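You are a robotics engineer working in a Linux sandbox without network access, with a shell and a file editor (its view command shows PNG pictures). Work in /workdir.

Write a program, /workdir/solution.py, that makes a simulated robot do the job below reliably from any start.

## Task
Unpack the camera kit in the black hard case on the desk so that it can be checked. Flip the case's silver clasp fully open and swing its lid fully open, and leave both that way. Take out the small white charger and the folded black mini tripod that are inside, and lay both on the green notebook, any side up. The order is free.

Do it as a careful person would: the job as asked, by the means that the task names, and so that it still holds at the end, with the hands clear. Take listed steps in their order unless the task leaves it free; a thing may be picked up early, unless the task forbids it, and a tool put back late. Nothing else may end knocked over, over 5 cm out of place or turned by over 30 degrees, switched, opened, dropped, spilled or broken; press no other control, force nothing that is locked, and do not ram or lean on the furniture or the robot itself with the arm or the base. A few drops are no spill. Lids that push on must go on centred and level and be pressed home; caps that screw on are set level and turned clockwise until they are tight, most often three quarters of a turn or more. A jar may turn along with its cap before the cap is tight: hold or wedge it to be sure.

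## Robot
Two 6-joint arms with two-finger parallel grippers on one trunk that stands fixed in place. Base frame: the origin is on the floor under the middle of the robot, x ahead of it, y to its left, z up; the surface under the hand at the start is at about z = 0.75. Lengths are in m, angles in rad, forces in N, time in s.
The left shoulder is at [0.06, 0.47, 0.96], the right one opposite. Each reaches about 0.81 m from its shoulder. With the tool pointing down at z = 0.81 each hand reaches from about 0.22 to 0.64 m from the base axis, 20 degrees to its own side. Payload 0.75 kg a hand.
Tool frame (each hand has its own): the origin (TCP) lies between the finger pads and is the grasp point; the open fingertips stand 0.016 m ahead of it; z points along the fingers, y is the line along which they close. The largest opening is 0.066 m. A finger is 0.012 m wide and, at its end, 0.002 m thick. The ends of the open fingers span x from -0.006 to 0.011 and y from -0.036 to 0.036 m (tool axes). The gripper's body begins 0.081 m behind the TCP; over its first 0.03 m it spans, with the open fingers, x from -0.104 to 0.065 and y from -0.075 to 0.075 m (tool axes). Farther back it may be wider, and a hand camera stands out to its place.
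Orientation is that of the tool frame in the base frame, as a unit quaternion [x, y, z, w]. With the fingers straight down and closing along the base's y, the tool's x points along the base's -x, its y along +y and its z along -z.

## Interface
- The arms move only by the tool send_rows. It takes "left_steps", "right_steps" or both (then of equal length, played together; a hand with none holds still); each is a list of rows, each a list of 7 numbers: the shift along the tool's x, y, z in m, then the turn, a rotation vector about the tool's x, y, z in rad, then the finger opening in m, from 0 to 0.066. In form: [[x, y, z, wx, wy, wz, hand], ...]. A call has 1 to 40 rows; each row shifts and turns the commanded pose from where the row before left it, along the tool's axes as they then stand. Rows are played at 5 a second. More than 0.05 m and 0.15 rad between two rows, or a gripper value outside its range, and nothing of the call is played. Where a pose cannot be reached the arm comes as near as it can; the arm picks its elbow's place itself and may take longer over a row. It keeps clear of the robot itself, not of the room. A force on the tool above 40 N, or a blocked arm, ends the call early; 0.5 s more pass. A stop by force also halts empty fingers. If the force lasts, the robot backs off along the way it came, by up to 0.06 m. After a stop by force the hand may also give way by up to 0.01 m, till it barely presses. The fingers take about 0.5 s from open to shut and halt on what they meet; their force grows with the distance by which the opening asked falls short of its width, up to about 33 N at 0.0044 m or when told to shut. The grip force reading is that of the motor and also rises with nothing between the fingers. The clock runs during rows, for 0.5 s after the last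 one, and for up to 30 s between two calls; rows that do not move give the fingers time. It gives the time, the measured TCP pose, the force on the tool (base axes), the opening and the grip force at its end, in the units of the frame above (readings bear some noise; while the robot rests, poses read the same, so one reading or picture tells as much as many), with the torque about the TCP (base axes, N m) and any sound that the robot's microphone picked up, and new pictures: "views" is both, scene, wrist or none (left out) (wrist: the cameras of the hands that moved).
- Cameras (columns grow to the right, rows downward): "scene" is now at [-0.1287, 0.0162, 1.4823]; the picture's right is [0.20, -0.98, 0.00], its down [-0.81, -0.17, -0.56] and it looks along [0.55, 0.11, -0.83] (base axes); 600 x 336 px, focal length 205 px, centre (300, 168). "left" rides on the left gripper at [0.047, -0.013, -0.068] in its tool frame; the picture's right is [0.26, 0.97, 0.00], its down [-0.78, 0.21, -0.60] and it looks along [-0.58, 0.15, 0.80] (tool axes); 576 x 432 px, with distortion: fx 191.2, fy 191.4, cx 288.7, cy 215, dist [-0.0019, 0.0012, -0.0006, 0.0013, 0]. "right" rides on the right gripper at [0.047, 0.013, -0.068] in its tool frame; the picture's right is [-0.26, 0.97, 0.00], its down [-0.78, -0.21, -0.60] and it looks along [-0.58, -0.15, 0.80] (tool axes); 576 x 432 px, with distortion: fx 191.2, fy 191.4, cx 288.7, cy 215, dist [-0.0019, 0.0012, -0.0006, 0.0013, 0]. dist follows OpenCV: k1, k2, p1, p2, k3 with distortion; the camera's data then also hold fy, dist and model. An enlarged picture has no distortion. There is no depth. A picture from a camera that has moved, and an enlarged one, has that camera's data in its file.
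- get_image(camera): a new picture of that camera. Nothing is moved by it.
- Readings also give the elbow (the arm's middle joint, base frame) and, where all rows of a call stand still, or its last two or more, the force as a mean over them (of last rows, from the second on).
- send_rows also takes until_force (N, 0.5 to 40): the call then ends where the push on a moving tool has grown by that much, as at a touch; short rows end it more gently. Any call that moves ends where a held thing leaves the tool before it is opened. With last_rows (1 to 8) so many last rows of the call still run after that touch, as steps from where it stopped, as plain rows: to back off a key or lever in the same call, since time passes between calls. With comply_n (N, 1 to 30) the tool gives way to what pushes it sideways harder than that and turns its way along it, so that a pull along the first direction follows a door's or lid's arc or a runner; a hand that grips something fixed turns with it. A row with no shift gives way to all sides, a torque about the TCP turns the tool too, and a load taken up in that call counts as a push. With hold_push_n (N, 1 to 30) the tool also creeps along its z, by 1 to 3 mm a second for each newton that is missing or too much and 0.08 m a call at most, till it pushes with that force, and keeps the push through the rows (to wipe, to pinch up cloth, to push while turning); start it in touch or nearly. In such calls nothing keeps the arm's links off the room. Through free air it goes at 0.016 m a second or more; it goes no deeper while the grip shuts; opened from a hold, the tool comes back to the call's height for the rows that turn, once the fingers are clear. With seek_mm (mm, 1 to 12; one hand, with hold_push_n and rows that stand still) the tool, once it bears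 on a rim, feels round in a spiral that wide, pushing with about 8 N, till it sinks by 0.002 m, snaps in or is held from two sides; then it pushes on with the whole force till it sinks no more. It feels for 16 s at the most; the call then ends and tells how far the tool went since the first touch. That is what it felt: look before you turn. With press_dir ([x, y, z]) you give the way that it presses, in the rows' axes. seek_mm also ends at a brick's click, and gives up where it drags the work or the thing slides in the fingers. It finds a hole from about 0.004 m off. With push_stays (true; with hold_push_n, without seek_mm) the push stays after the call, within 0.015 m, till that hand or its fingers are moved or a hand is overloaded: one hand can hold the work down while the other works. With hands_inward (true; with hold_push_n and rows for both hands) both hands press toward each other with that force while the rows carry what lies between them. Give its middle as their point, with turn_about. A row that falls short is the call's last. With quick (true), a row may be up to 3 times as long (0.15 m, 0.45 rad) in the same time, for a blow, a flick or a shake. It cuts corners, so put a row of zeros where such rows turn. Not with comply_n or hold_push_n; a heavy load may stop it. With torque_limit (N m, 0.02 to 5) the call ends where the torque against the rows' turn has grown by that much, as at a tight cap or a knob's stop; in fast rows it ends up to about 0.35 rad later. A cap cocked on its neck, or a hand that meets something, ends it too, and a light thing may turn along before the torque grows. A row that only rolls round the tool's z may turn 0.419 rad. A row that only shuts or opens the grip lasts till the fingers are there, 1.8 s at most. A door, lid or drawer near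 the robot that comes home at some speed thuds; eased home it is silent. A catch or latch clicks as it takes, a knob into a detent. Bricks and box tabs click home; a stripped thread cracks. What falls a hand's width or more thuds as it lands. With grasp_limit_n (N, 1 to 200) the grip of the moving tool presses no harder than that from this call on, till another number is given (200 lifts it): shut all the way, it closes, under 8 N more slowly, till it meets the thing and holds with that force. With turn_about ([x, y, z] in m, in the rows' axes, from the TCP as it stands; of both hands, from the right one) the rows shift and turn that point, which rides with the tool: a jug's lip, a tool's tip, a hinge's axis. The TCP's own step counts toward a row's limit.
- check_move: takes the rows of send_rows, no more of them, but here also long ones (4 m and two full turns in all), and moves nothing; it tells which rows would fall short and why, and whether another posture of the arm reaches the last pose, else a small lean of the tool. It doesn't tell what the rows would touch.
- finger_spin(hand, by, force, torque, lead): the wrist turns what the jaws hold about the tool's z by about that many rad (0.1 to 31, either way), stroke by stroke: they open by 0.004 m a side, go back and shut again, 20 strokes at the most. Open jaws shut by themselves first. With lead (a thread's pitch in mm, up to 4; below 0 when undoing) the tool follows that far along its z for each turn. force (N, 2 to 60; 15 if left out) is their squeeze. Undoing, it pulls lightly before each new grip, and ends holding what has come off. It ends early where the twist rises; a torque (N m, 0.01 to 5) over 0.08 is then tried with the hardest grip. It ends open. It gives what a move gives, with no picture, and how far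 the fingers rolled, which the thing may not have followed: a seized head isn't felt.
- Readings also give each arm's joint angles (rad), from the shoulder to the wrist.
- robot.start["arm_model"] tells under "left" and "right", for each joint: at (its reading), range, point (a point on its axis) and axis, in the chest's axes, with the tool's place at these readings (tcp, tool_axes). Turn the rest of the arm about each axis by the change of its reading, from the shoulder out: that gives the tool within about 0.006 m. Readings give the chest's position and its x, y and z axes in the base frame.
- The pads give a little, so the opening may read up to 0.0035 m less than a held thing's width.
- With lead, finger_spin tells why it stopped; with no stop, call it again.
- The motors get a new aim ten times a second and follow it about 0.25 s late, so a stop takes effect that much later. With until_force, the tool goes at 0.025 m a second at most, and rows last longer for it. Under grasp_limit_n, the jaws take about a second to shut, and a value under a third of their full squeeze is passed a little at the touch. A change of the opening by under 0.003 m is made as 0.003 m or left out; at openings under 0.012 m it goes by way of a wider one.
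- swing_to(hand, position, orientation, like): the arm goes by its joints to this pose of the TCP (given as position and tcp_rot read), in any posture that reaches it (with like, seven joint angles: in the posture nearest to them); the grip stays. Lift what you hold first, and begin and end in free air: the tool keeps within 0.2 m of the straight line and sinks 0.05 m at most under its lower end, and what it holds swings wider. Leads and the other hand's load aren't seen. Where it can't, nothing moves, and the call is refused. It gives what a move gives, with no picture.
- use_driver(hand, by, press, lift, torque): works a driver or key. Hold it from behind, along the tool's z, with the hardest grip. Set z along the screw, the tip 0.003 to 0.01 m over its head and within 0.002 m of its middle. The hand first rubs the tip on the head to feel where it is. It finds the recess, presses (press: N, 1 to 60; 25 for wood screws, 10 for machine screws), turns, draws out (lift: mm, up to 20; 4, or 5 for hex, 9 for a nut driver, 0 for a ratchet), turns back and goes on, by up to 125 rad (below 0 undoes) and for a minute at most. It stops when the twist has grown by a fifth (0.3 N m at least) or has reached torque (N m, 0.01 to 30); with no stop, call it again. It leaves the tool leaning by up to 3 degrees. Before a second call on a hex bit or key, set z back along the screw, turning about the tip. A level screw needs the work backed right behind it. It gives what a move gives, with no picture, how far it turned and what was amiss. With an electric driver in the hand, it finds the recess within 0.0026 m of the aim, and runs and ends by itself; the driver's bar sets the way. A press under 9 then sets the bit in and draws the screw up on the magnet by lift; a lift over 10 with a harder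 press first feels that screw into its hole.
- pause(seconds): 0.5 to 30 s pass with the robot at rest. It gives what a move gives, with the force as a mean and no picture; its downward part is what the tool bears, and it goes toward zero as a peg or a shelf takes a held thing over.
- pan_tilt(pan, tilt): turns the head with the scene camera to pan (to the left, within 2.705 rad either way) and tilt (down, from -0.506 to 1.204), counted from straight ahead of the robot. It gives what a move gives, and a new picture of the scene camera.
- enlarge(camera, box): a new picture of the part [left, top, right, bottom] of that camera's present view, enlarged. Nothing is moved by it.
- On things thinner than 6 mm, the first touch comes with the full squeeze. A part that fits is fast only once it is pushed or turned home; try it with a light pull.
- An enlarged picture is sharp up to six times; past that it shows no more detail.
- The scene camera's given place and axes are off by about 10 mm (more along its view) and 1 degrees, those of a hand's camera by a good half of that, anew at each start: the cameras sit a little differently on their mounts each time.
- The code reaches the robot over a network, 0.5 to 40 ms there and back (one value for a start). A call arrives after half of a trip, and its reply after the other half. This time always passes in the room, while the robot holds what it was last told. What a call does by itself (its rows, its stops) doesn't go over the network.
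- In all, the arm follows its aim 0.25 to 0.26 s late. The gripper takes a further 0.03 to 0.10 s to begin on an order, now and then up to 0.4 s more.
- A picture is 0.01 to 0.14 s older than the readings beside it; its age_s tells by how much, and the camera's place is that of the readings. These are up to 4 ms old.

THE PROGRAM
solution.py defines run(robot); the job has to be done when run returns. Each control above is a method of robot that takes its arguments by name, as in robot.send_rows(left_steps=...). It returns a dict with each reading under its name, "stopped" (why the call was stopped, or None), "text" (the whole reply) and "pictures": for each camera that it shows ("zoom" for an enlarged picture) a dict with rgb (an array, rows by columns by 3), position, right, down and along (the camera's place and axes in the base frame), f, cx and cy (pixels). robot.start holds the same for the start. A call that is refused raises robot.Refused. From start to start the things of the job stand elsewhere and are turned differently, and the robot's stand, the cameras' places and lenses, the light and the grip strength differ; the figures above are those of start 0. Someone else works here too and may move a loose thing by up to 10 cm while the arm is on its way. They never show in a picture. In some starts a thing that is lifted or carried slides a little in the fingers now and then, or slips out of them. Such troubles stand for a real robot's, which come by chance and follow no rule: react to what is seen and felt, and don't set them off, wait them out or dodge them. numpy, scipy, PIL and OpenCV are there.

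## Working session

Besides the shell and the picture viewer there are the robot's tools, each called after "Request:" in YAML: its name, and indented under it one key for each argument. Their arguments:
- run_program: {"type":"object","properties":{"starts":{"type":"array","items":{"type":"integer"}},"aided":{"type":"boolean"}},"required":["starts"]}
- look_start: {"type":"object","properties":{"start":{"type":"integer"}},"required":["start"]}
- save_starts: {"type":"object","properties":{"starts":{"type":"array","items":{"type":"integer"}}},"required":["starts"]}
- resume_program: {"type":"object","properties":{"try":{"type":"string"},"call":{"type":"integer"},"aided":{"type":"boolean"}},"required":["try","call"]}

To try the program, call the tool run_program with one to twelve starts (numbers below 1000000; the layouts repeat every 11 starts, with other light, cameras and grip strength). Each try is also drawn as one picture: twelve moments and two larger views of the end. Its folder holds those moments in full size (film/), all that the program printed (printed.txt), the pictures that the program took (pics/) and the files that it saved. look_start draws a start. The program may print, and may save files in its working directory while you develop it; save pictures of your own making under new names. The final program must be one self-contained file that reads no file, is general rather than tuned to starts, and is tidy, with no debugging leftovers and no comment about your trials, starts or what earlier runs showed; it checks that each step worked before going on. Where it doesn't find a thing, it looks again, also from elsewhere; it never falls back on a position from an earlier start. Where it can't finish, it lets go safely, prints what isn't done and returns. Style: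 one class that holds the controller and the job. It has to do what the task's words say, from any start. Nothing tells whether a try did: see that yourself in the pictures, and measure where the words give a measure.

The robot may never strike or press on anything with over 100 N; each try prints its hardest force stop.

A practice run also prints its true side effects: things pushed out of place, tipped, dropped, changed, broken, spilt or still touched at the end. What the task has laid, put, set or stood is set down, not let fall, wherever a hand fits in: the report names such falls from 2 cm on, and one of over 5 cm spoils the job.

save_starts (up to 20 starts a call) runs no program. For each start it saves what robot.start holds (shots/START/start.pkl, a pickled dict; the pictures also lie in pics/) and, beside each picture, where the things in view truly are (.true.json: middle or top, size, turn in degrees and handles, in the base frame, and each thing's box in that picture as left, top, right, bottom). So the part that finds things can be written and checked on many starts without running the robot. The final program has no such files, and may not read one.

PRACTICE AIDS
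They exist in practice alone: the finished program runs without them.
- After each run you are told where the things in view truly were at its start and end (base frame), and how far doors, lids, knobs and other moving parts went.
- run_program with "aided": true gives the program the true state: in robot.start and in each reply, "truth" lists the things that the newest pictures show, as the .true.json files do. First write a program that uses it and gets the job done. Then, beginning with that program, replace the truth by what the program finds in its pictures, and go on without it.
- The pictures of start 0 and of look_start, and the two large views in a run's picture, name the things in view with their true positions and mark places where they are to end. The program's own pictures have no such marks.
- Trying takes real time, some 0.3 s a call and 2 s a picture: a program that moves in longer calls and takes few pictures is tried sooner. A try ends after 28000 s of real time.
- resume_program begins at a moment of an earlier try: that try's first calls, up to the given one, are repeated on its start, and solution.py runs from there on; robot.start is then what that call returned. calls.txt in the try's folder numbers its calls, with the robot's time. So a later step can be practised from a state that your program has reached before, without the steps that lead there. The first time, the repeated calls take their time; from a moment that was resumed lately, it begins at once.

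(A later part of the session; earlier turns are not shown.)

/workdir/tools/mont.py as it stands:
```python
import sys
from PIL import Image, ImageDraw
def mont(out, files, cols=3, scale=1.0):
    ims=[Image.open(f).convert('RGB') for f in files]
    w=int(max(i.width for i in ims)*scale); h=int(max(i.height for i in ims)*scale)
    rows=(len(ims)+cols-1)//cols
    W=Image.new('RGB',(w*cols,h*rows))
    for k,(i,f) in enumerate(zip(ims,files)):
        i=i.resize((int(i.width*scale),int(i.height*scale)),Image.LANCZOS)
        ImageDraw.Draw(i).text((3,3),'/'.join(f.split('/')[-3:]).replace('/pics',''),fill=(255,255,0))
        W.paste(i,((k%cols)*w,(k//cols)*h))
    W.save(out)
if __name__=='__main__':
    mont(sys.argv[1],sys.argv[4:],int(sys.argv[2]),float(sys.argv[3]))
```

Request:
run_program:
  starts: [6700,6701,6702,6703,6704,6705,6706,6707,6708,6709,6710,6711]

```text
start 6700: the program ran to its end; ended at 440 s after 317 calls; force stops 0; side effects: none; picture: runs/033_start6700/film.png
truly, at the start (base frame, m): hard case clasp middle [0.36, 0.047, 0.826], turned to 0.0 degrees (shut 0.0, open 100.0); hard case lid middle [0.36, 0.149, 0.849], turned to -0.0 degrees (shut 0.0, open 115.0); notebook middle [0.326, -0.221, 0.756], turned 159.0 degrees; hard case middle [0.36, 0.146, 0.789], turned 0.0 degrees
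truly, at the end (base frame, m): hard case clasp middle [0.365, 0.042, 0.808], turned to 100.0 degrees (shut 0.0, open 100.0); hard case lid middle [0.377, 0.308, 0.909], turned to 115.0 degrees (shut 0.0, open 115.0); plug charger middle [0.315, -0.153, 0.775], turned 75.0 degrees; notebook middle [0.326, -0.221, 0.756], turned 159.0 degrees; folded mini tripod middle [0.279, -0.263, 0.775], turned -149.0 degrees; rear tripod leg middle [0.329, -0.236, 0.778], turned to -0.0 degrees (shut 0.0, open 55.0); front tripod leg middle [0.323, -0.225, 0.783], turned to -0.0 degrees (shut 0.0, open 55.0); lower tripod leg middle [0.324, -0.227, 0.769], turned to -0.0 degrees (shut 0.0, open 55.0); hard case middle [0.37, 0.15, 0.789], turned -3.0 degrees
truly, parts that move: hard case clasp turns from 0 (shut) to 100 (open) degrees: 0 at the start, 0 to 100 on the way, 100 at the end; hard case lid turns from 0 (shut) to 115 (open) degrees: -0 at the start, -0 to 115 on the way, 115 at the end; cable drawer slides from 0 (shut) to 312 (open) mm: 0 at the start, 0 to 0 on the way, 0 at the end; pencil drawer slides from 0 (shut) to 312 (open) mm: 0 at the start, 0 to 0 on the way, 0 at the end; front tripod leg turns from 0 (shut) to 55 (open) degrees: -0 at the start, -0 to 0.1 on the way, -0 at the end; rear tripod leg turns from 0 (shut) to 55 (open) degrees: -0 at the start, -0 to -0 on the way, -0 at the end; lower tripod leg turns from 0 (shut) to 55 (open) degrees: -0 at the start, -0 to 0.2 on the way, -0 at the end
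done

start 6701: the program ran to its end; ended at 512 s after 409 calls; force stops 0; side effects: none; picture: runs/033_start6701/film.png
truly, at the start (base frame, m): hard case clasp middle [0.36, -0.003, 0.826], turned to 0.0 degrees (shut 0.0, open 100.0); hard case lid middle [0.36, 0.099, 0.849], turned to -0.0 degrees (shut 0.0, open 115.0); notebook middle [0.397, -0.291, 0.756], turned -7.0 degrees; hard case middle [0.36, 0.096, 0.789], turned 0.0 degrees
truly, at the end (base frame, m): hard case clasp middle [0.366, -0.007, 0.808], turned to 100.0 degrees (shut 0.0, open 100.0); hard case lid middle [0.368, 0.26, 0.909], turned to 115.0 degrees (shut 0.0, open 115.0); plug charger middle [0.367, -0.236, 0.775], turned 74.0 degrees; notebook middle [0.397, -0.295, 0.756], turned -8.0 degrees; folded mini tripod middle [0.41, -0.329, 0.775], turned -107.0 degrees; front tripod leg middle [0.416, -0.271, 0.783], turned to -0.0 degrees (shut 0.0, open 55.0); rear tripod leg middle [0.429, -0.275, 0.778], turned to -0.0 degrees (shut 0.0, open 55.0); lower tripod leg middle [0.419, -0.272, 0.769], turned to -0.0 degrees (shut 0.0, open 55.0)
truly, parts that move: hard case clasp turns from 0 (shut) to 100 (open) degrees: 0 at the start, 0 to 100 on the way, 100 at the end; hard case lid turns from 0 (shut) to 115 (open) degrees: -0 at the start, -0 to 115 on the way, 115 at the end; cable drawer slides from 0 (shut) to 312 (open) mm: 0 at the start, 0 to 0 on the way, 0 at the end; pencil drawer slides from 0 (shut) to 312 (open) mm: 0 at the start, 0 to 0 on the way, 0 at the end; front tripod leg turns from 0 (shut) to 55 (open) degrees: -0 at the start, -0 to -0 on the way, -0 at the end; rear tripod leg turns from 0 (shut) to 55 (open) degrees: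 -0 at the start, -0 to -0 on the way, -0 at the end; lower tripod leg turns from 0 (shut) to 55 (open) degrees: -0 at the start, -0 to 0.2 on the way, -0 at the end; top desk drawer slides from 0 (shut) to 343 (open) mm: 0 at the start, 0 to 0 on the way, 0 at the end
unpack: the right hand was stopped: stopped in row 11 (right hand): the held thing left the tool; the commanded pose is now the measured one
done

start 6702: the program ran to its end; ended at 431 s after 328 calls; force stops 0; side effects: none; picture: runs/033_start6702/film.png
truly, at the start (base frame, m): hard case clasp middle [0.36, 0.047, 0.826], turned to 0.0 degrees (shut 0.0, open 100.0); hard case lid middle [0.36, 0.149, 0.849], turned to -0.0 degrees (shut 0.0, open 115.0); notebook middle [0.364, -0.16, 0.756], turned -124.0 degrees; hard case middle [0.36, 0.146, 0.789], turned 0.0 degrees
truly, at the end (base frame, m): hard case clasp middle [0.362, 0.041, 0.808], turned to 100.0 degrees (shut 0.0, open 100.0); hard case lid middle [0.378, 0.307, 0.909], turned to 115.0 degrees (shut 0.0, open 115.0); plug charger middle [0.404, -0.225, 0.775], turned -31.0 degrees; notebook middle [0.364, -0.16, 0.756], turned -124.0 degrees; folded mini tripod middle [0.33, -0.116, 0.775], turned 152.0 degrees; hard case middle [0.369, 0.149, 0.789], turned -3.0 degrees; rear tripod leg middle [0.379, -0.145, 0.778], turned to -0.0 degrees (shut 0.0, open 55.0); front tripod leg middle [0.385, -0.134, 0.783], turned to -0.0 degrees (shut 0.0, open 55.0); lower tripod leg middle [0.384, -0.136, 0.769], turned to -0.0 degrees (shut 0.0, open 55.0)
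truly, parts that move: hard case clasp turns from 0 (shut) to 100 (open) degrees: 0 at the start, 0 to 100 on the way, 100 at the end; hard case lid turns from 0 (shut) to 115 (open) degrees: -0 at the start, -0 to 115 on the way, 115 at the end; cable drawer slides from 0 (shut) to 312 (open) mm: 0 at the start, 0 to 0 on the way, 0 at the end; pencil drawer slides from 0 (shut) to 312 (open) mm: 0 at the start, 0 to 0 on the way, 0 at the end; front tripod leg turns from 0 (shut) to 55 (open) degrees: -0 at the start, -0 to 0.1 on the way, -0 at the end; rear tripod leg turns from 0 (shut) to 55 (open) degrees: -0 at the start, -0 to -0 on the way, -0 at the end; lower tripod leg turns from 0 (shut) to 55 (open) degrees: -0 at the start, -0 to 0.2 on the way, -0 at the end
done

start 6703: the program ran to its end; ended at 439 s after 332 calls; force stops 0; side effects: none; picture: runs/033_start6703/film.png
truly, at the start (base frame, m): hard case clasp middle [0.36, 0.047, 0.826], turned to 0.0 degrees (shut 0.0, open 100.0); hard case lid middle [0.36, 0.149, 0.849], turned to -0.0 degrees (shut 0.0, open 115.0); notebook middle [0.36, -0.249, 0.756], turned -139.0 degrees; hard case middle [0.36, 0.146, 0.789], turned 0.0 degrees
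truly, at the end (base frame, m): hard case clasp middle [0.367, 0.045, 0.808], turned to 100.0 degrees (shut 0.0, open 100.0); hard case lid middle [0.391, 0.311, 0.909], turned to 115.0 degrees (shut 0.0, open 115.0); plug charger middle [0.351, -0.185, 0.775], turned 44.0 degrees; notebook middle [0.36, -0.249, 0.756], turned -139.0 degrees; folded mini tripod middle [0.34, -0.278, 0.775], turned -180.0 degrees; rear tripod leg middle [0.397, -0.281, 0.778], turned to -0.0 degrees (shut 0.0, open 55.0); front tripod leg middle [0.397, -0.268, 0.783], turned to -0.0 degrees (shut 0.0, open 55.0); lower tripod leg middle [0.397, -0.27, 0.769], turned to -0.0 degrees (shut 0.0, open 55.0); hard case middle [0.377, 0.153, 0.789], turned -5.0 degrees
truly, parts that move: hard case clasp turns from 0 (shut) to 100 (open) degrees: 0 at the start, 0 to 100 on the way, 100 at the end; hard case lid turns from 0 (shut) to 115 (open) degrees: -0 at the start, -0 to 115 on the way, 115 at the end; cable drawer slides from 0 (shut) to 312 (open) mm: 0 at the start, 0 to 0 on the way, 0 at the end; pencil drawer slides from 0 (shut) to 312 (open) mm: 0 at the start, 0 to 0 on the way, 0 at the end; front tripod leg turns from 0 (shut) to 55 (open) degrees: -0 at the start, -0 to 0.1 on the way, -0 at the end; rear tripod leg turns from 0 (shut) to 55 (open) degrees: -0 at the start, -0 to -0 on the way, -0 at the end; lower tripod leg turns from 0 (shut) to 55 (open) degrees: -0 at the start, -0 to 0.4 on the way, -0 at the end
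done

start 6704: the program ran to its end; ended at 463 s after 362 calls; force stops 0; side effects: none; picture: runs/033_start6704/film.png
truly, at the start (base frame, m): hard case clasp middle [0.41, 0.047, 0.826], turned to 0.0 degrees (shut 0.0, open 100.0); hard case lid middle [0.41, 0.149, 0.849], turned to -0.0 degrees (shut 0.0, open 115.0); notebook middle [0.345, -0.189, 0.756], turned -21.0 degrees; hard case middle [0.41, 0.146, 0.789], turned 0.0 degrees
truly, at the end (base frame, m): hard case clasp middle [0.406, 0.04, 0.808], turned to 100.0 degrees (shut 0.0, open 100.0); hard case lid middle [0.426, 0.307, 0.909], turned to 115.0 degrees (shut 0.0, open 115.0); plug charger middle [0.31, -0.217, 0.775], turned 60.0 degrees; notebook middle [0.345, -0.189, 0.756], turned -21.0 degrees; folded mini tripod middle [0.351, -0.133, 0.775], turned 106.0 degrees; rear tripod leg middle [0.364, -0.188, 0.778], turned to -0.0 degrees (shut 0.0, open 55.0); front tripod leg middle [0.376, -0.185, 0.783], turned to -0.0 degrees (shut 0.0, open 55.0); lower tripod leg middle [0.374, -0.185, 0.769], turned to -0.0 degrees (shut 0.0, open 55.0); hard case middle [0.414, 0.148, 0.789], turned -4.0 degrees
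truly, parts that move: hard case clasp turns from 0 (shut) to 100 (open) degrees: 0 at the start, 0 to 100 on the way, 100 at the end; hard case lid turns from 0 (shut) to 115 (open) degrees: -0 at the start, -0 to 115 on the way, 115 at the end; cable drawer slides from 0 (shut) to 312 (open) mm: 0 at the start, 0 to 0 on the way, 0 at the end; pencil drawer slides from 0 (shut) to 312 (open) mm: 0 at the start, 0 to 0 on the way, 0 at the end; front tripod leg turns from 0 (shut) to 55 (open) degrees: -0 at the start, -0 to -0 on the way, -0 at the end; rear tripod leg turns from 0 (shut) to 55 (open) degrees: -0 at the start, -0 to -0 on the way, -0 at the end; lower tripod leg turns from 0 (shut) to 55 (open) degrees: -0 at the start, -0 to 0.2 on the way, -0 at the end; top desk drawer slides from 0 (shut) to 343 (open) mm: 0 at the start, 0 to 0 on the way, 0 at the end
unpack: the charger has moved
done

start 6705: the program ran to its end; ended at 443 s after 347 calls; force stops 0; side effects: none; picture: runs/033_start6705/film.png
truly, at the start (base frame, m): hard case clasp middle [0.36, 0.047, 0.826], turned to 0.0 degrees (shut 0.0, open 100.0); hard case lid middle [0.36, 0.149, 0.849], turned to -0.0 degrees (shut 0.0, open 115.0); notebook middle [0.305, -0.18, 0.756], turned -169.0 degrees; hard case middle [0.36, 0.146, 0.789], turned 0.0 degrees
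truly, at the end (base frame, m): hard case clasp middle [0.365, 0.039, 0.808], turned to 100.0 degrees (shut 0.0, open 100.0); hard case lid middle [0.38, 0.305, 0.909], turned to 115.0 degrees (shut 0.0, open 115.0); plug charger middle [0.292, -0.251, 0.775], turned -84.0 degrees; notebook middle [0.305, -0.18, 0.756], turned -169.0 degrees; folded mini tripod middle [0.256, -0.128, 0.775], turned 152.0 degrees; rear tripod leg middle [0.305, -0.158, 0.778], turned to -0.0 degrees (shut 0.0, open 55.0); front tripod leg middle [0.311, -0.146, 0.783], turned to -0.0 degrees (shut 0.0, open 55.0); lower tripod leg middle [0.31, -0.148, 0.769], turned to -0.0 degrees (shut 0.0, open 55.0); hard case middle [0.371, 0.147, 0.789], turned -3.0 degrees
truly, parts that move: hard case clasp turns from 0 (shut) to 100 (open) degrees: 0 at the start, 0 to 100 on the way, 100 at the end; hard case lid turns from 0 (shut) to 115 (open) degrees: -0 at the start, -0 to 115 on the way, 115 at the end; cable drawer slides from 0 (shut) to 312 (open) mm: 0 at the start, 0 to 0 on the way, 0 at the end; pencil drawer slides from 0 (shut) to 312 (open) mm: 0 at the start, 0 to 0 on the way, 0 at the end; front tripod leg turns from 0 (shut) to 55 (open) degrees: -0 at the start, -0 to -0 on the way, -0 at the end; rear tripod leg turns from 0 (shut) to 55 (open) degrees: -0 at the start, -0 to -0 on the way, -0 at the end; lower tripod leg turns from 0 (shut) to 55 (open) degrees: -0 at the start, -0 to 0.1 on the way, -0 at the end
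done

start 6706: the program ran to its end; ended at 430 s after 319 calls; force stops 0; side effects: none; picture: runs/033_start6706/film.png
truly, at the start (base frame, m): hard case clasp middle [0.36, -0.003, 0.826], turned to 0.0 degrees (shut 0.0, open 100.0); hard case lid middle [0.36, 0.099, 0.849], turned to -0.0 degrees (shut 0.0, open 115.0); notebook middle [0.318, -0.336, 0.756], turned -144.0 degrees; hard case middle [0.36, 0.096, 0.789], turned 0.0 degrees
truly, at the end (base frame, m): hard case clasp middle [0.366, -0.011, 0.808], turned to 100.0 degrees (shut 0.0, open 100.0); hard case lid middle [0.369, 0.256, 0.909], turned to 115.0 degrees (shut 0.0, open 115.0); plug charger middle [0.311, -0.284, 0.775], turned -60.0 degrees; notebook middle [0.318, -0.336, 0.756], turned -144.0 degrees; folded mini tripod middle [0.281, -0.34, 0.775], turned 135.0 degrees; front tripod leg middle [0.328, -0.374, 0.783], turned to -0.0 degrees (shut 0.0, open 55.0); rear tripod leg middle [0.319, -0.383, 0.778], turned to -0.0 degrees (shut 0.0, open 55.0); lower tripod leg middle [0.326, -0.375, 0.769], turned to -0.0 degrees (shut 0.0, open 55.0)
truly, parts that move: hard case clasp turns from 0 (shut) to 100 (open) degrees: 0 at the start, 0 to 100 on the way, 100 at the end; hard case lid turns from 0 (shut) to 115 (open) degrees: -0 at the start, -0 to 115 on the way, 115 at the end; cable drawer slides from 0 (shut) to 312 (open) mm: 0 at the start, 0 to 0 on the way, 0 at the end; pencil drawer slides from 0 (shut) to 312 (open) mm: 0 at the start, 0 to 0 on the way, 0 at the end; front tripod leg turns from 0 (shut) to 55 (open) degrees: -0 at the start, -0 to -0 on the way, -0 at the end; lower tripod leg turns from 0 (shut) to 55 (open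) degrees: -0 at the start, -0 to 0.2 on the way, -0 at the end; rear tripod leg turns from 0 (shut) to 55 (open) degrees: -0 at the start, -0 to -0 on the way, -0 at the end; top desk drawer slides from 0 (shut) to 343 (open) mm: 0 at the start, 0 to 0 on the way, 0 at the end
done

start 6707: the program ran to its end; ended at 426 s after 323 calls; force stops 0; side effects: none; picture: runs/033_start6707/film.png
truly, at the start (base frame, m): hard case clasp middle [0.36, -0.003, 0.826], turned to 0.0 degrees (shut 0.0, open 100.0); hard case lid middle [0.36, 0.099, 0.849], turned to -0.0 degrees (shut 0.0, open 115.0); notebook middle [0.344, -0.303, 0.756], turned 131.0 degrees; hard case middle [0.36, 0.096, 0.789], turned 0.0 degrees
truly, at the end (base frame, m): hard case clasp middle [0.365, -0.009, 0.808], turned to 100.0 degrees (shut 0.0, open 100.0); hard case lid middle [0.36, 0.258, 0.909], turned to 115.0 degrees (shut 0.0, open 115.0); plug charger middle [0.405, -0.284, 0.775], turned 45.0 degrees; notebook middle [0.344, -0.303, 0.756], turned 131.0 degrees; folded mini tripod middle [0.286, -0.316, 0.775], turned -133.0 degrees; front tripod leg middle [0.318, -0.268, 0.783], turned to -0.0 degrees (shut 0.0, open 55.0); rear tripod leg middle [0.327, -0.277, 0.778], turned to -0.0 degrees (shut 0.0, open 55.0); lower tripod leg middle [0.319, -0.269, 0.769], turned to -0.0 degrees (shut 0.0, open 55.0)
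truly, parts that move: hard case clasp turns from 0 (shut) to 100 (open) degrees: 0 at the start, 0 to 100 on the way, 100 at the end; hard case lid turns from 0 (shut) to 115 (open) degrees: -0 at the start, -0 to 115 on the way, 115 at the end; cable drawer slides from 0 (shut) to 312 (open) mm: 0 at the start, 0 to 0 on the way, 0 at the end; pencil drawer slides from 0 (shut) to 312 (open) mm: 0 at the start, 0 to 0 on the way, 0 at the end; front tripod leg turns from 0 (shut) to 55 (open) degrees: -0 at the start, -0 to -0 on the way, -0 at the end; lower tripod leg turns from 0 (shut) to 55 (open) degrees: -0 at the start, -0 to 0.2 on the way, -0 at the end; rear tripod leg turns from 0 (shut) to 55 (open) degrees: -0 at the start, -0 to -0 on the way, -0 at the end; top desk drawer slides from 0 (shut) to 343 (open) mm: 0 at the start, 0 to 0 on the way, 0 at the end
done

start 6708: the program ran to its end; ended at 451 s after 335 calls; force stops 0; side effects: none; picture: runs/033_start6708/film.png
truly, at the start (base frame, m): hard case clasp middle [0.36, -0.003, 0.826], turned to 0.0 degrees (shut 0.0, open 100.0); hard case lid middle [0.36, 0.099, 0.849], turned to -0.0 degrees (shut 0.0, open 115.0); notebook middle [0.3, -0.221, 0.756], turned -22.0 degrees; hard case middle [0.36, 0.096, 0.789], turned 0.0 degrees
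truly, at the end (base frame, m): hard case clasp middle [0.366, -0.004, 0.808], turned to 100.0 degrees (shut 0.0, open 100.0); hard case lid middle [0.362, 0.263, 0.909], turned to 115.0 degrees (shut 0.0, open 115.0); plug charger middle [0.295, -0.17, 0.775], turned -105.0 degrees; notebook middle [0.3, -0.221, 0.756], turned -22.0 degrees; folded mini tripod middle [0.261, -0.269, 0.775], turned -148.0 degrees; rear tripod leg middle [0.311, -0.241, 0.778], turned to -0.0 degrees (shut 0.0, open 55.0); front tripod leg middle [0.304, -0.23, 0.783], turned to -0.0 degrees (shut 0.0, open 55.0); lower tripod leg middle [0.305, -0.232, 0.769], turned to 0.0 degrees (shut 0.0, open 55.0)
truly, parts that move: hard case clasp turns from 0 (shut) to 100 (open) degrees: 0 at the start, 0 to 100 on the way, 100 at the end; hard case lid turns from 0 (shut) to 115 (open) degrees: -0 at the start, -0 to 115 on the way, 115 at the end; cable drawer slides from 0 (shut) to 312 (open) mm: 0 at the start, 0 to 0 on the way, 0 at the end; pencil drawer slides from 0 (shut) to 312 (open) mm: 0 at the start, 0 to 0 on the way, 0 at the end; front tripod leg turns from 0 (shut) to 55 (open) degrees: -0 at the start, -0 to -0 on the way, -0 at the end; rear tripod leg turns from 0 (shut) to 55 (open) degrees: -0 at the start, -0 to -0 on the way, -0 at the end; lower tripod leg turns from 0 (shut) to 55 (open) degrees: -0 at the start, -0 to 0.2 on the way, 0 at the end; top desk drawer slides from 0 (shut) to 343 (open) mm: 0 at the start, 0 to 0 on the way, 0 at the end
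done

start 6709: the program ran to its end; ended at 378 s after 300 calls; force stops 0; side effects: none; picture: runs/033_start6709/film.png
truly, at the start (base frame, m): hard case clasp middle [0.36, 0.047, 0.826], turned to 0.0 degrees (shut 0.0, open 100.0); hard case lid middle [0.36, 0.149, 0.849], turned to -0.0 degrees (shut 0.0, open 115.0); notebook middle [0.295, -0.085, 0.756], turned -170.0 degrees; hard case middle [0.36, 0.146, 0.789], turned 0.0 degrees
truly, at the end (base frame, m): hard case clasp middle [0.364, 0.04, 0.808], turned to 100.0 degrees (shut 0.0, open 100.0); hard case lid middle [0.362, 0.307, 0.909], turned to 115.0 degrees (shut 0.0, open 115.0); plug charger middle [0.331, -0.132, 0.775], turned 15.0 degrees; notebook middle [0.295, -0.085, 0.756], turned -170.0 degrees; folded mini tripod middle [0.242, -0.034, 0.775], turned 166.0 degrees; hard case middle [0.363, 0.149, 0.789], turned 0.0 degrees
truly, parts that move: hard case clasp turns from 0 (shut) to 100 (open) degrees: 0 at the start, 0 to 100 on the way, 100 at the end; hard case lid turns from 0 (shut) to 115 (open) degrees: -0 at the start, -0 to 115 on the way, 115 at the end; cable drawer slides from 0 (shut) to 312 (open) mm: 0 at the start, 0 to 0 on the way, 0 at the end; pencil drawer slides from 0 (shut) to 312 (open) mm: 0 at the start, 0 to 0 on the way, 0 at the end; front tripod leg turns from 0 (shut) to 55 (open) degrees: -0 at the start, -0 to 0.1 on the way, -0 at the end; rear tripod leg turns from 0 (shut) to 55 (open) degrees: -0 at the start, -0 to -0 on the way, -0 at the end; lower tripod leg turns from 0 (shut) to 55 (open) degrees: -0 at the start, -0 to -0 on the way, -0 at the end
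unpack: the charger has moved
done

start 6710: the program ran to its end; ended at 431 s after 327 calls; force stops 0; side effects: none; picture: runs/033_start6710/film.png
truly, at the start (base frame, m): hard case clasp middle [0.36, -0.003, 0.826], turned to 0.0 degrees (shut 0.0, open 100.0); hard case lid middle [0.36, 0.099, 0.849], turned to -0.0 degrees (shut 0.0, open 115.0); notebook middle [0.327, -0.307, 0.756], turned -88.0 degrees; hard case middle [0.36, 0.096, 0.789], turned 0.0 degrees
truly, at the end (base frame, m): hard case clasp middle [0.368, -0.005, 0.808], turned to 100.0 degrees (shut 0.0, open 100.0); hard case lid middle [0.362, 0.262, 0.909], turned to 115.0 degrees (shut 0.0, open 115.0); plug charger middle [0.28, -0.286, 0.775], turned 0.0 degrees; notebook middle [0.327, -0.307, 0.756], turned -88.0 degrees; folded mini tripod middle [0.308, -0.347, 0.775], turned -166.0 degrees; front tripod leg middle [0.36, -0.323, 0.783], turned to -0.0 degrees (shut 0.0, open 55.0); rear tripod leg middle [0.364, -0.335, 0.778], turned to -0.0 degrees (shut 0.0, open 55.0); lower tripod leg middle [0.361, -0.325, 0.769], turned to -0.0 degrees (shut 0.0, open 55.0)
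truly, parts that move: hard case clasp turns from 0 (shut) to 100 (open) degrees: 0 at the start, 0 to 100 on the way, 100 at the end; hard case lid turns from 0 (shut) to 115 (open) degrees: -0 at the start, -0 to 115 on the way, 115 at the end; cable drawer slides from 0 (shut) to 312 (open) mm: 0 at the start, 0 to 0 on the way, 0 at the end; pencil drawer slides from 0 (shut) to 312 (open) mm: 0 at the start, 0 to 0 on the way, 0 at the end; front tripod leg turns from 0 (shut) to 55 (open) degrees: -0 at the start, -0 to 0.1 on the way, -0 at the end; lower tripod leg turns from 0 (shut) to 55 (open) degrees: -0 at the start, -0 to 0.2 on the way, -0 at the end; rear tripod leg turns from 0 (shut) to 55 (open) degrees: -0 at the start, -0 to -0 on the way, -0 at the end; top desk drawer slides from 0 (shut) to 343 (open) mm: 0 at the start, 0 to 0 on the way, 0 at the end
done

start 6711: the program ran to its end; ended at 424 s after 322 calls; force stops 0; side effects: none; picture: runs/033_start6711/film.png
truly, at the start (base frame, m): hard case clasp middle [0.36, 0.047, 0.826], turned to 0.0 degrees (shut 0.0, open 100.0); hard case lid middle [0.36, 0.149, 0.849], turned to -0.0 degrees (shut 0.0, open 115.0); notebook middle [0.326, -0.221, 0.756], turned 159.0 degrees; hard case middle [0.36, 0.146, 0.789], turned 0.0 degrees
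truly, at the end (base frame, m): hard case clasp middle [0.365, 0.041, 0.808], turned to 100.0 degrees (shut 0.0, open 100.0); hard case lid middle [0.382, 0.307, 0.909], turned to 115.0 degrees (shut 0.0, open 115.0); plug charger middle [0.322, -0.151, 0.775], turned 74.0 degrees; notebook middle [0.326, -0.221, 0.756], turned 159.0 degrees; folded mini tripod middle [0.286, -0.275, 0.775], turned -148.0 degrees; rear tripod leg middle [0.336, -0.247, 0.778], turned to -0.0 degrees (shut 0.0, open 55.0); front tripod leg middle [0.329, -0.236, 0.783], turned to -0.0 degrees (shut 0.0, open 55.0); lower tripod leg middle [0.331, -0.238, 0.769], turned to -0.0 degrees (shut 0.0, open 55.0); hard case middle [0.372, 0.149, 0.789], turned -4.0 degrees
truly, parts that move: hard case clasp turns from 0 (shut) to 100 (open) degrees: 0 at the start, 0 to 100 on the way, 100 at the end; hard case lid turns from 0 (shut) to 115 (open) degrees: -0 at the start, -0 to 115 on the way, 115 at the end; cable drawer slides from 0 (shut) to 312 (open) mm: 0 at the start, 0 to 0 on the way, 0 at the end; pencil drawer slides from 0 (shut) to 312 (open) mm: 0 at the start, 0 to 0 on the way, 0 at the end; front tripod leg turns from 0 (shut) to 55 (open) degrees: -0 at the start, -0 to 0.1 on the way, -0 at the end; rear tripod leg turns from 0 (shut) to 55 (open) degrees: -0 at the start, -0 to -0 on the way, -0 at the end; lower tripod leg turns from 0 (shut) to 55 (open) degrees: -0 at the start, -0 to 0.1 on the way, -0 at the end
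done
```

```bash
cd /workdir && python - <<'E'
import numpy as np
# start: notebook(x,y,yaw), charger(x,y,yaw), tripod head part(x,y,yaw)
D={6700:((.326,-.221,159),(.315,-.153,75),(.279,-.263,-149)),
6701:((.397,-.295,-8),(.367,-.236,74),(.41,-.329,-107)),
6702:((.364,-.16,-124),(.404,-.225,-31),(.33,-.116,152)),
6703:((.36,-.249,-139),(.351,-.185,44),(.34,-.278,-180)),
6704:((.345,-.189,-21),(.31,-.217,60),(.351,-.133,106)),
6705:((.305,-.18,-169),(.292,-.251,-84),(.256,-.128,152)),
6706:((.318,-.336,-144),(.311,-.284,-60),(.281,-.34,135)),
6707:((.344,-.303,131),(.405,-.284,45),(.286,-.316,-133)),
6708:((.3,-.221,-22),(.295,-.17,-105),(.261,-.269,-148)),
6709:((.295,-.085,-170),(.331,-.132,15),(.242,-.034,166)),
6710:((.327,-.307,-88),(.28,-.286,0),(.308,-.347,-166)),
6711:((.326,-.221,159),(.322,-.151,74),(.286,-.275,-148))}
R=lambda d:np.array([[np.cos(np.radians(d)),-np.sin(np.radians(d))],[np.sin(np.radians(d)),np.cos(np.radians(d))]])
for s,(b,c,t) in D.items():
    def m(p,pts):
        w=np.array(pts)@R(p[2]).T+p[:2]; l=(w-b[:2])@R(b[2])
        return 1000*np.min(np.array([.074,.105])-np.abs(l))
    print(s,'charger margin %.0f mm'%m(c,[(x,y) for x in(-.021,.021) for y in(-.021,.021)]),
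      'tripod margin %.0f mm'%m(t,[(.024,-.01),(.024,.01),(-.093,-.013),(-.093,.013)]))
E
cmp solution.py src/core.py && echo same; cat runs/033_start6701/printed.txt; ls runs/033_start6701
```

```text
6700 charger margin 16 mm tripod margin 23 mm
6701 charger margin 12 mm tripod margin 29 mm
6702 charger margin 13 mm tripod margin 27 mm
6703 charger margin 17 mm tripod margin 15 mm
6704 charger margin 27 mm tripod margin 22 mm
6705 charger margin 15 mm tripod margin 11 mm
6706 charger margin 26 mm tripod margin 28 mm
6707 charger margin 24 mm tripod margin 23 mm
6708 charger margin 27 mm tripod margin 21 mm
6709 charger margin 24 mm tripod margin 5 mm
6710 charger margin 30 mm tripod margin 20 mm
6711 charger margin 18 mm tripod margin 15 mm
same
unpack: the right hand was stopped: stopped in row 11 (right hand): the held thing left the tool; the commanded pose is now the measured one
done
calls.txt
film
film.png
pics
printed.txt
solution.py
```

View /workdir/runs/033_start6701/film.png

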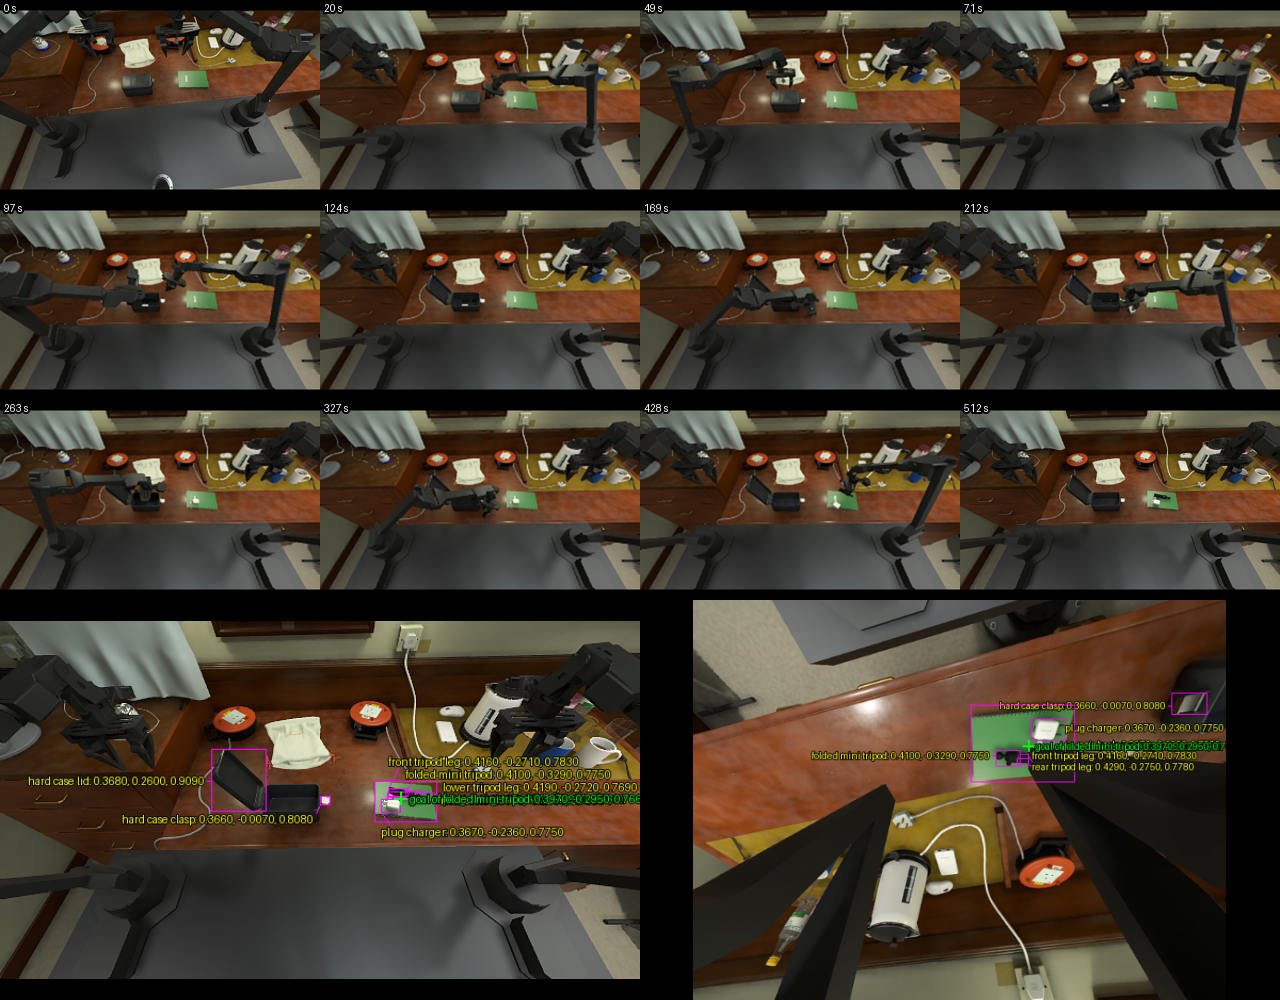

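View /workdir/runs/033_start6709/film.png

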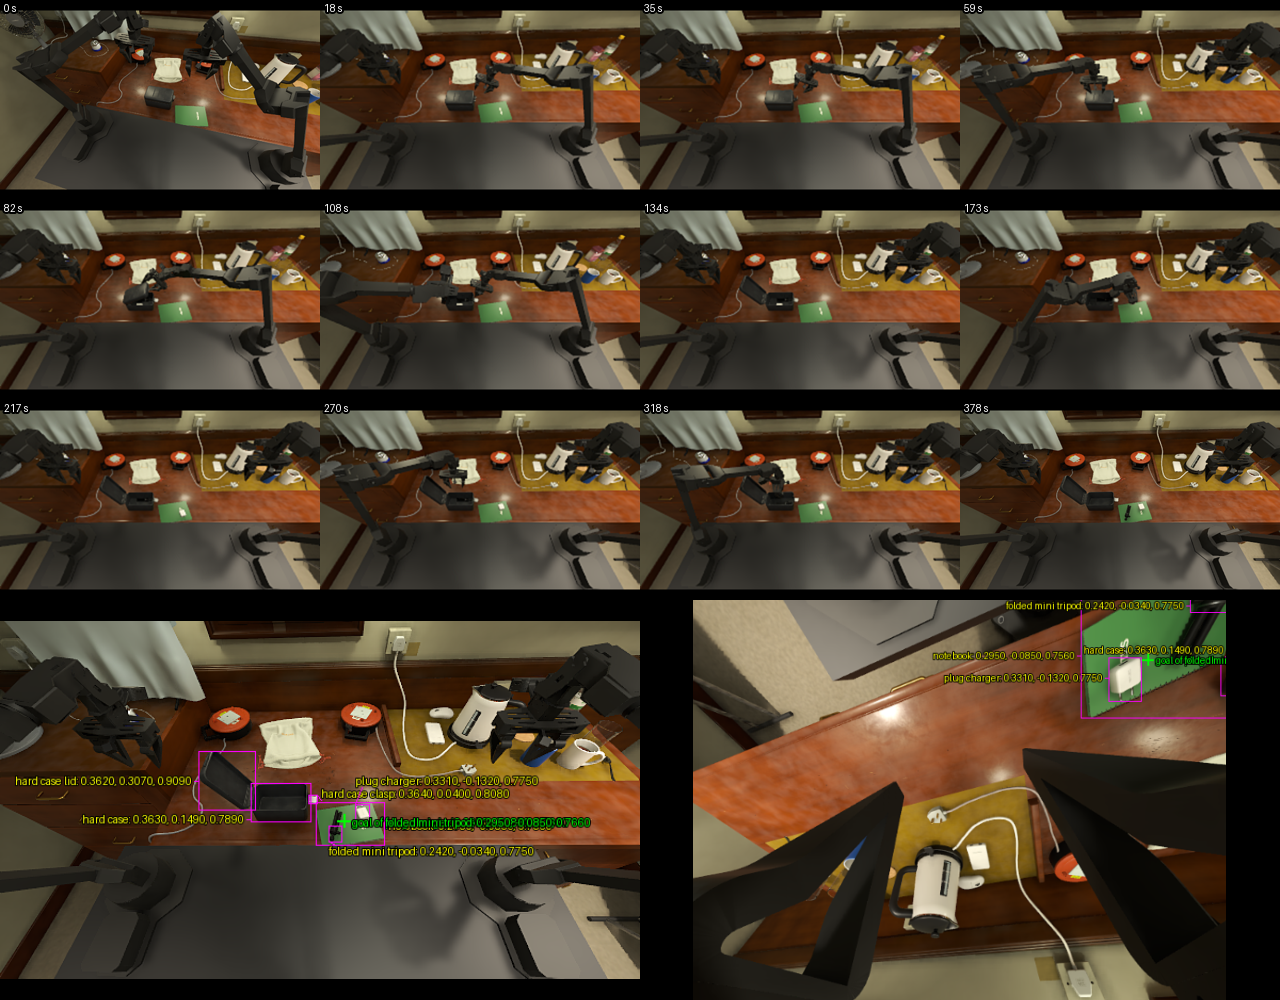

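```bash
cd /workdir && grep -n -i "left the tool" runs/033_start6701/calls.txt | cut -c1-260; sed -n '300,409p' runs/033_start6701/calls.txt | cut -c1-150 | grep -v check_move | head -90; ls runs/033_start6701/pics | grep -v json | tail -45
```

```text
300 395.5 s enlarge
308 399.4 s send_rows
309 399.4 s get_image
313 403.3 s send_rows
314 404.6 s send_rows
315 405.9 s send_rows
316 405.9 s get_image
320 409.9 s send_rows
321 412.7 s send_rows
322 412.7 s get_image
323 416.6 s send_rows
324 416.6 s get_image
325 419.9 s send_rows
326 421.8 s send_rows
328 423.5 s send_rows
329 426.4 s send_rows
330 427.7 s send_rows
331 427.7 s enlarge
332 427.9 s enlarge
334 431.4 s send_rows
335 432.5 s send_rows
336 432.5 s enlarge
337 432.7 s enlarge
338 434.5 s get_image
339 435.9 s send_rows
340 437.2 s send_rows
341 438.5 s send_rows
342 439.8 s send_rows
343 441.1 s send_rows
344 442.4 s send_rows
345 443.8 s send_rows
346 445.1 s send_rows
347 446.2 s send_rows
348 448.1 s send_rows
349 450.8 s send_rows
350 452.9 s send_rows
351 455.2 s swing_to
352 457.5 s send_rows
353 457.5 s enlarge
354 457.7 s enlarge
355 457.9 s enlarge
356 457.9 s enlarge
357 458.1 s enlarge
358 460.0 s enlarge
359 462.3 s enlarge
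364 465.7 s send_rows
365 467.0 s send_rows
366 467.0 s get_image
371 468.6 s send_rows
372 468.6 s get_image
377 471.4 s send_rows
378 472.7 s send_rows
379 474.0 s send_rows
380 474.0 s get_image
381 477.6 s send_rows
382 477.6 s get_image
383 481.0 s send_rows
384 482.9 s send_rows
386 484.8 s send_rows
387 487.1 s send_rows
388 487.1 s enlarge
389 487.3 s enlarge
390 489.6 s get_image
391 491.1 s send_rows
392 492.4 s send_rows
393 493.7 s send_rows
394 495.0 s send_rows
395 496.3 s send_rows
396 497.6 s send_rows
397 498.9 s send_rows
398 500.1 s send_rows
399 502.2 s send_rows
400 504.9 s send_rows
401 507.2 s send_rows
402 508.7 s swing_to
403 510.2 s send_rows
404 510.2 s enlarge
405 510.3 s enlarge
406 510.5 s enlarge
407 510.5 s enlarge
408 510.6 s enlarge
409 512.2 s enlarge
297_zoom.png
298_zoom.png
299_zoom.png
300_zoom.png
301_zoom.png
307_right.png
312_right.png
319_right.png
321_right.png
333_zoom.png
334_zoom.png
335_zoom.png
336_zoom.png
337_zoom.png
338_zoom.png
339_zoom.png
348_right.png
356_right.png
362_right.png
364_right.png
372_zoom.png
373_zoom.png
377_zoom.png
378_zoom.png
379_right.png
395_zoom.png
396_zoom.png
397_zoom.png
398_zoom.png
399_zoom.png
400_zoom.png
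401_zoom.png
408_right.png
414_right.png
422_right.png
425_right.png
431_zoom.png
432_zoom.png
433_right.png
448_zoom.png
449_zoom.png
450_zoom.png
451_zoom.png
452_zoom.png
453_zoom.png
```

```bash
cd /workdir && P=runs/033_start6701/pics && python tools/mont.py viz/m.png 4 0.55 $P/301_zoom.png $P/321_right.png $P/338_zoom.png $P/339_zoom.png $P/364_right.png $P/373_zoom.png $P/400_zoom.png $P/401_zoom.png $P/414_right.png $P/425_right.png $P/433_right.png $P/453_zoom.png
```

```text
(no output)
```

View /workdir/viz/m.png

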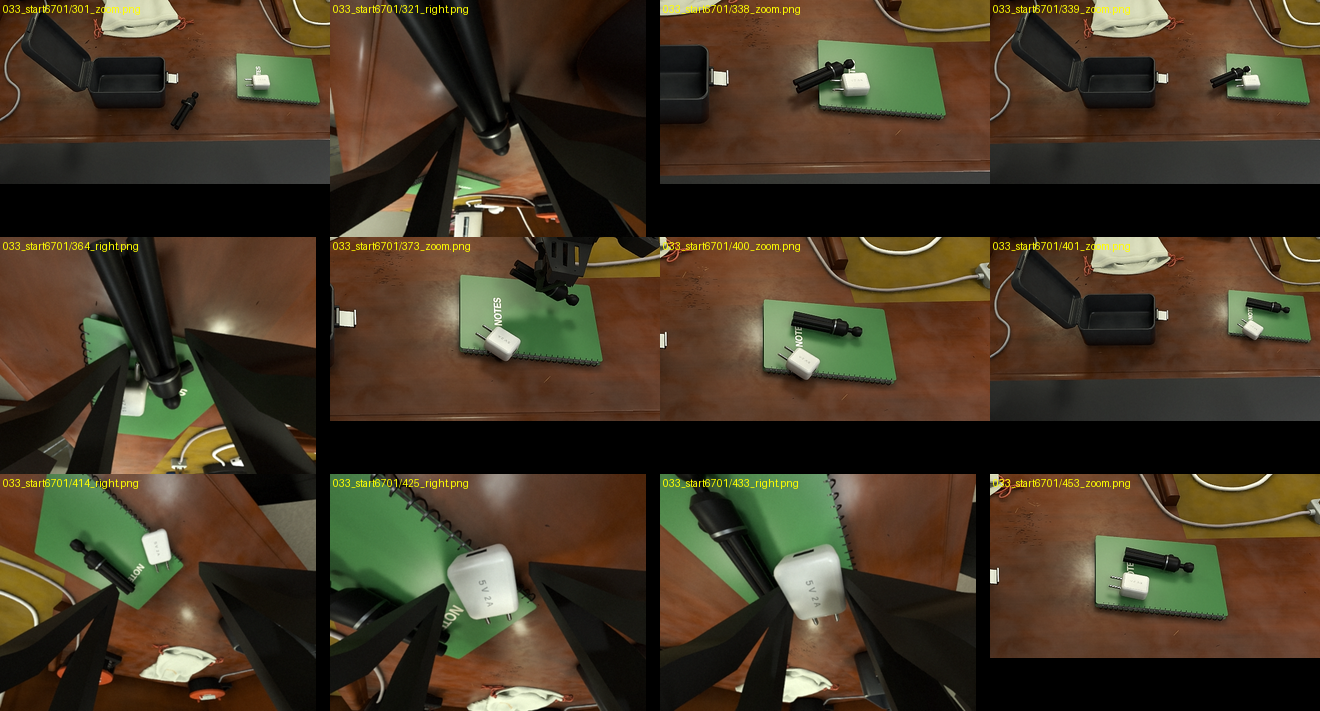

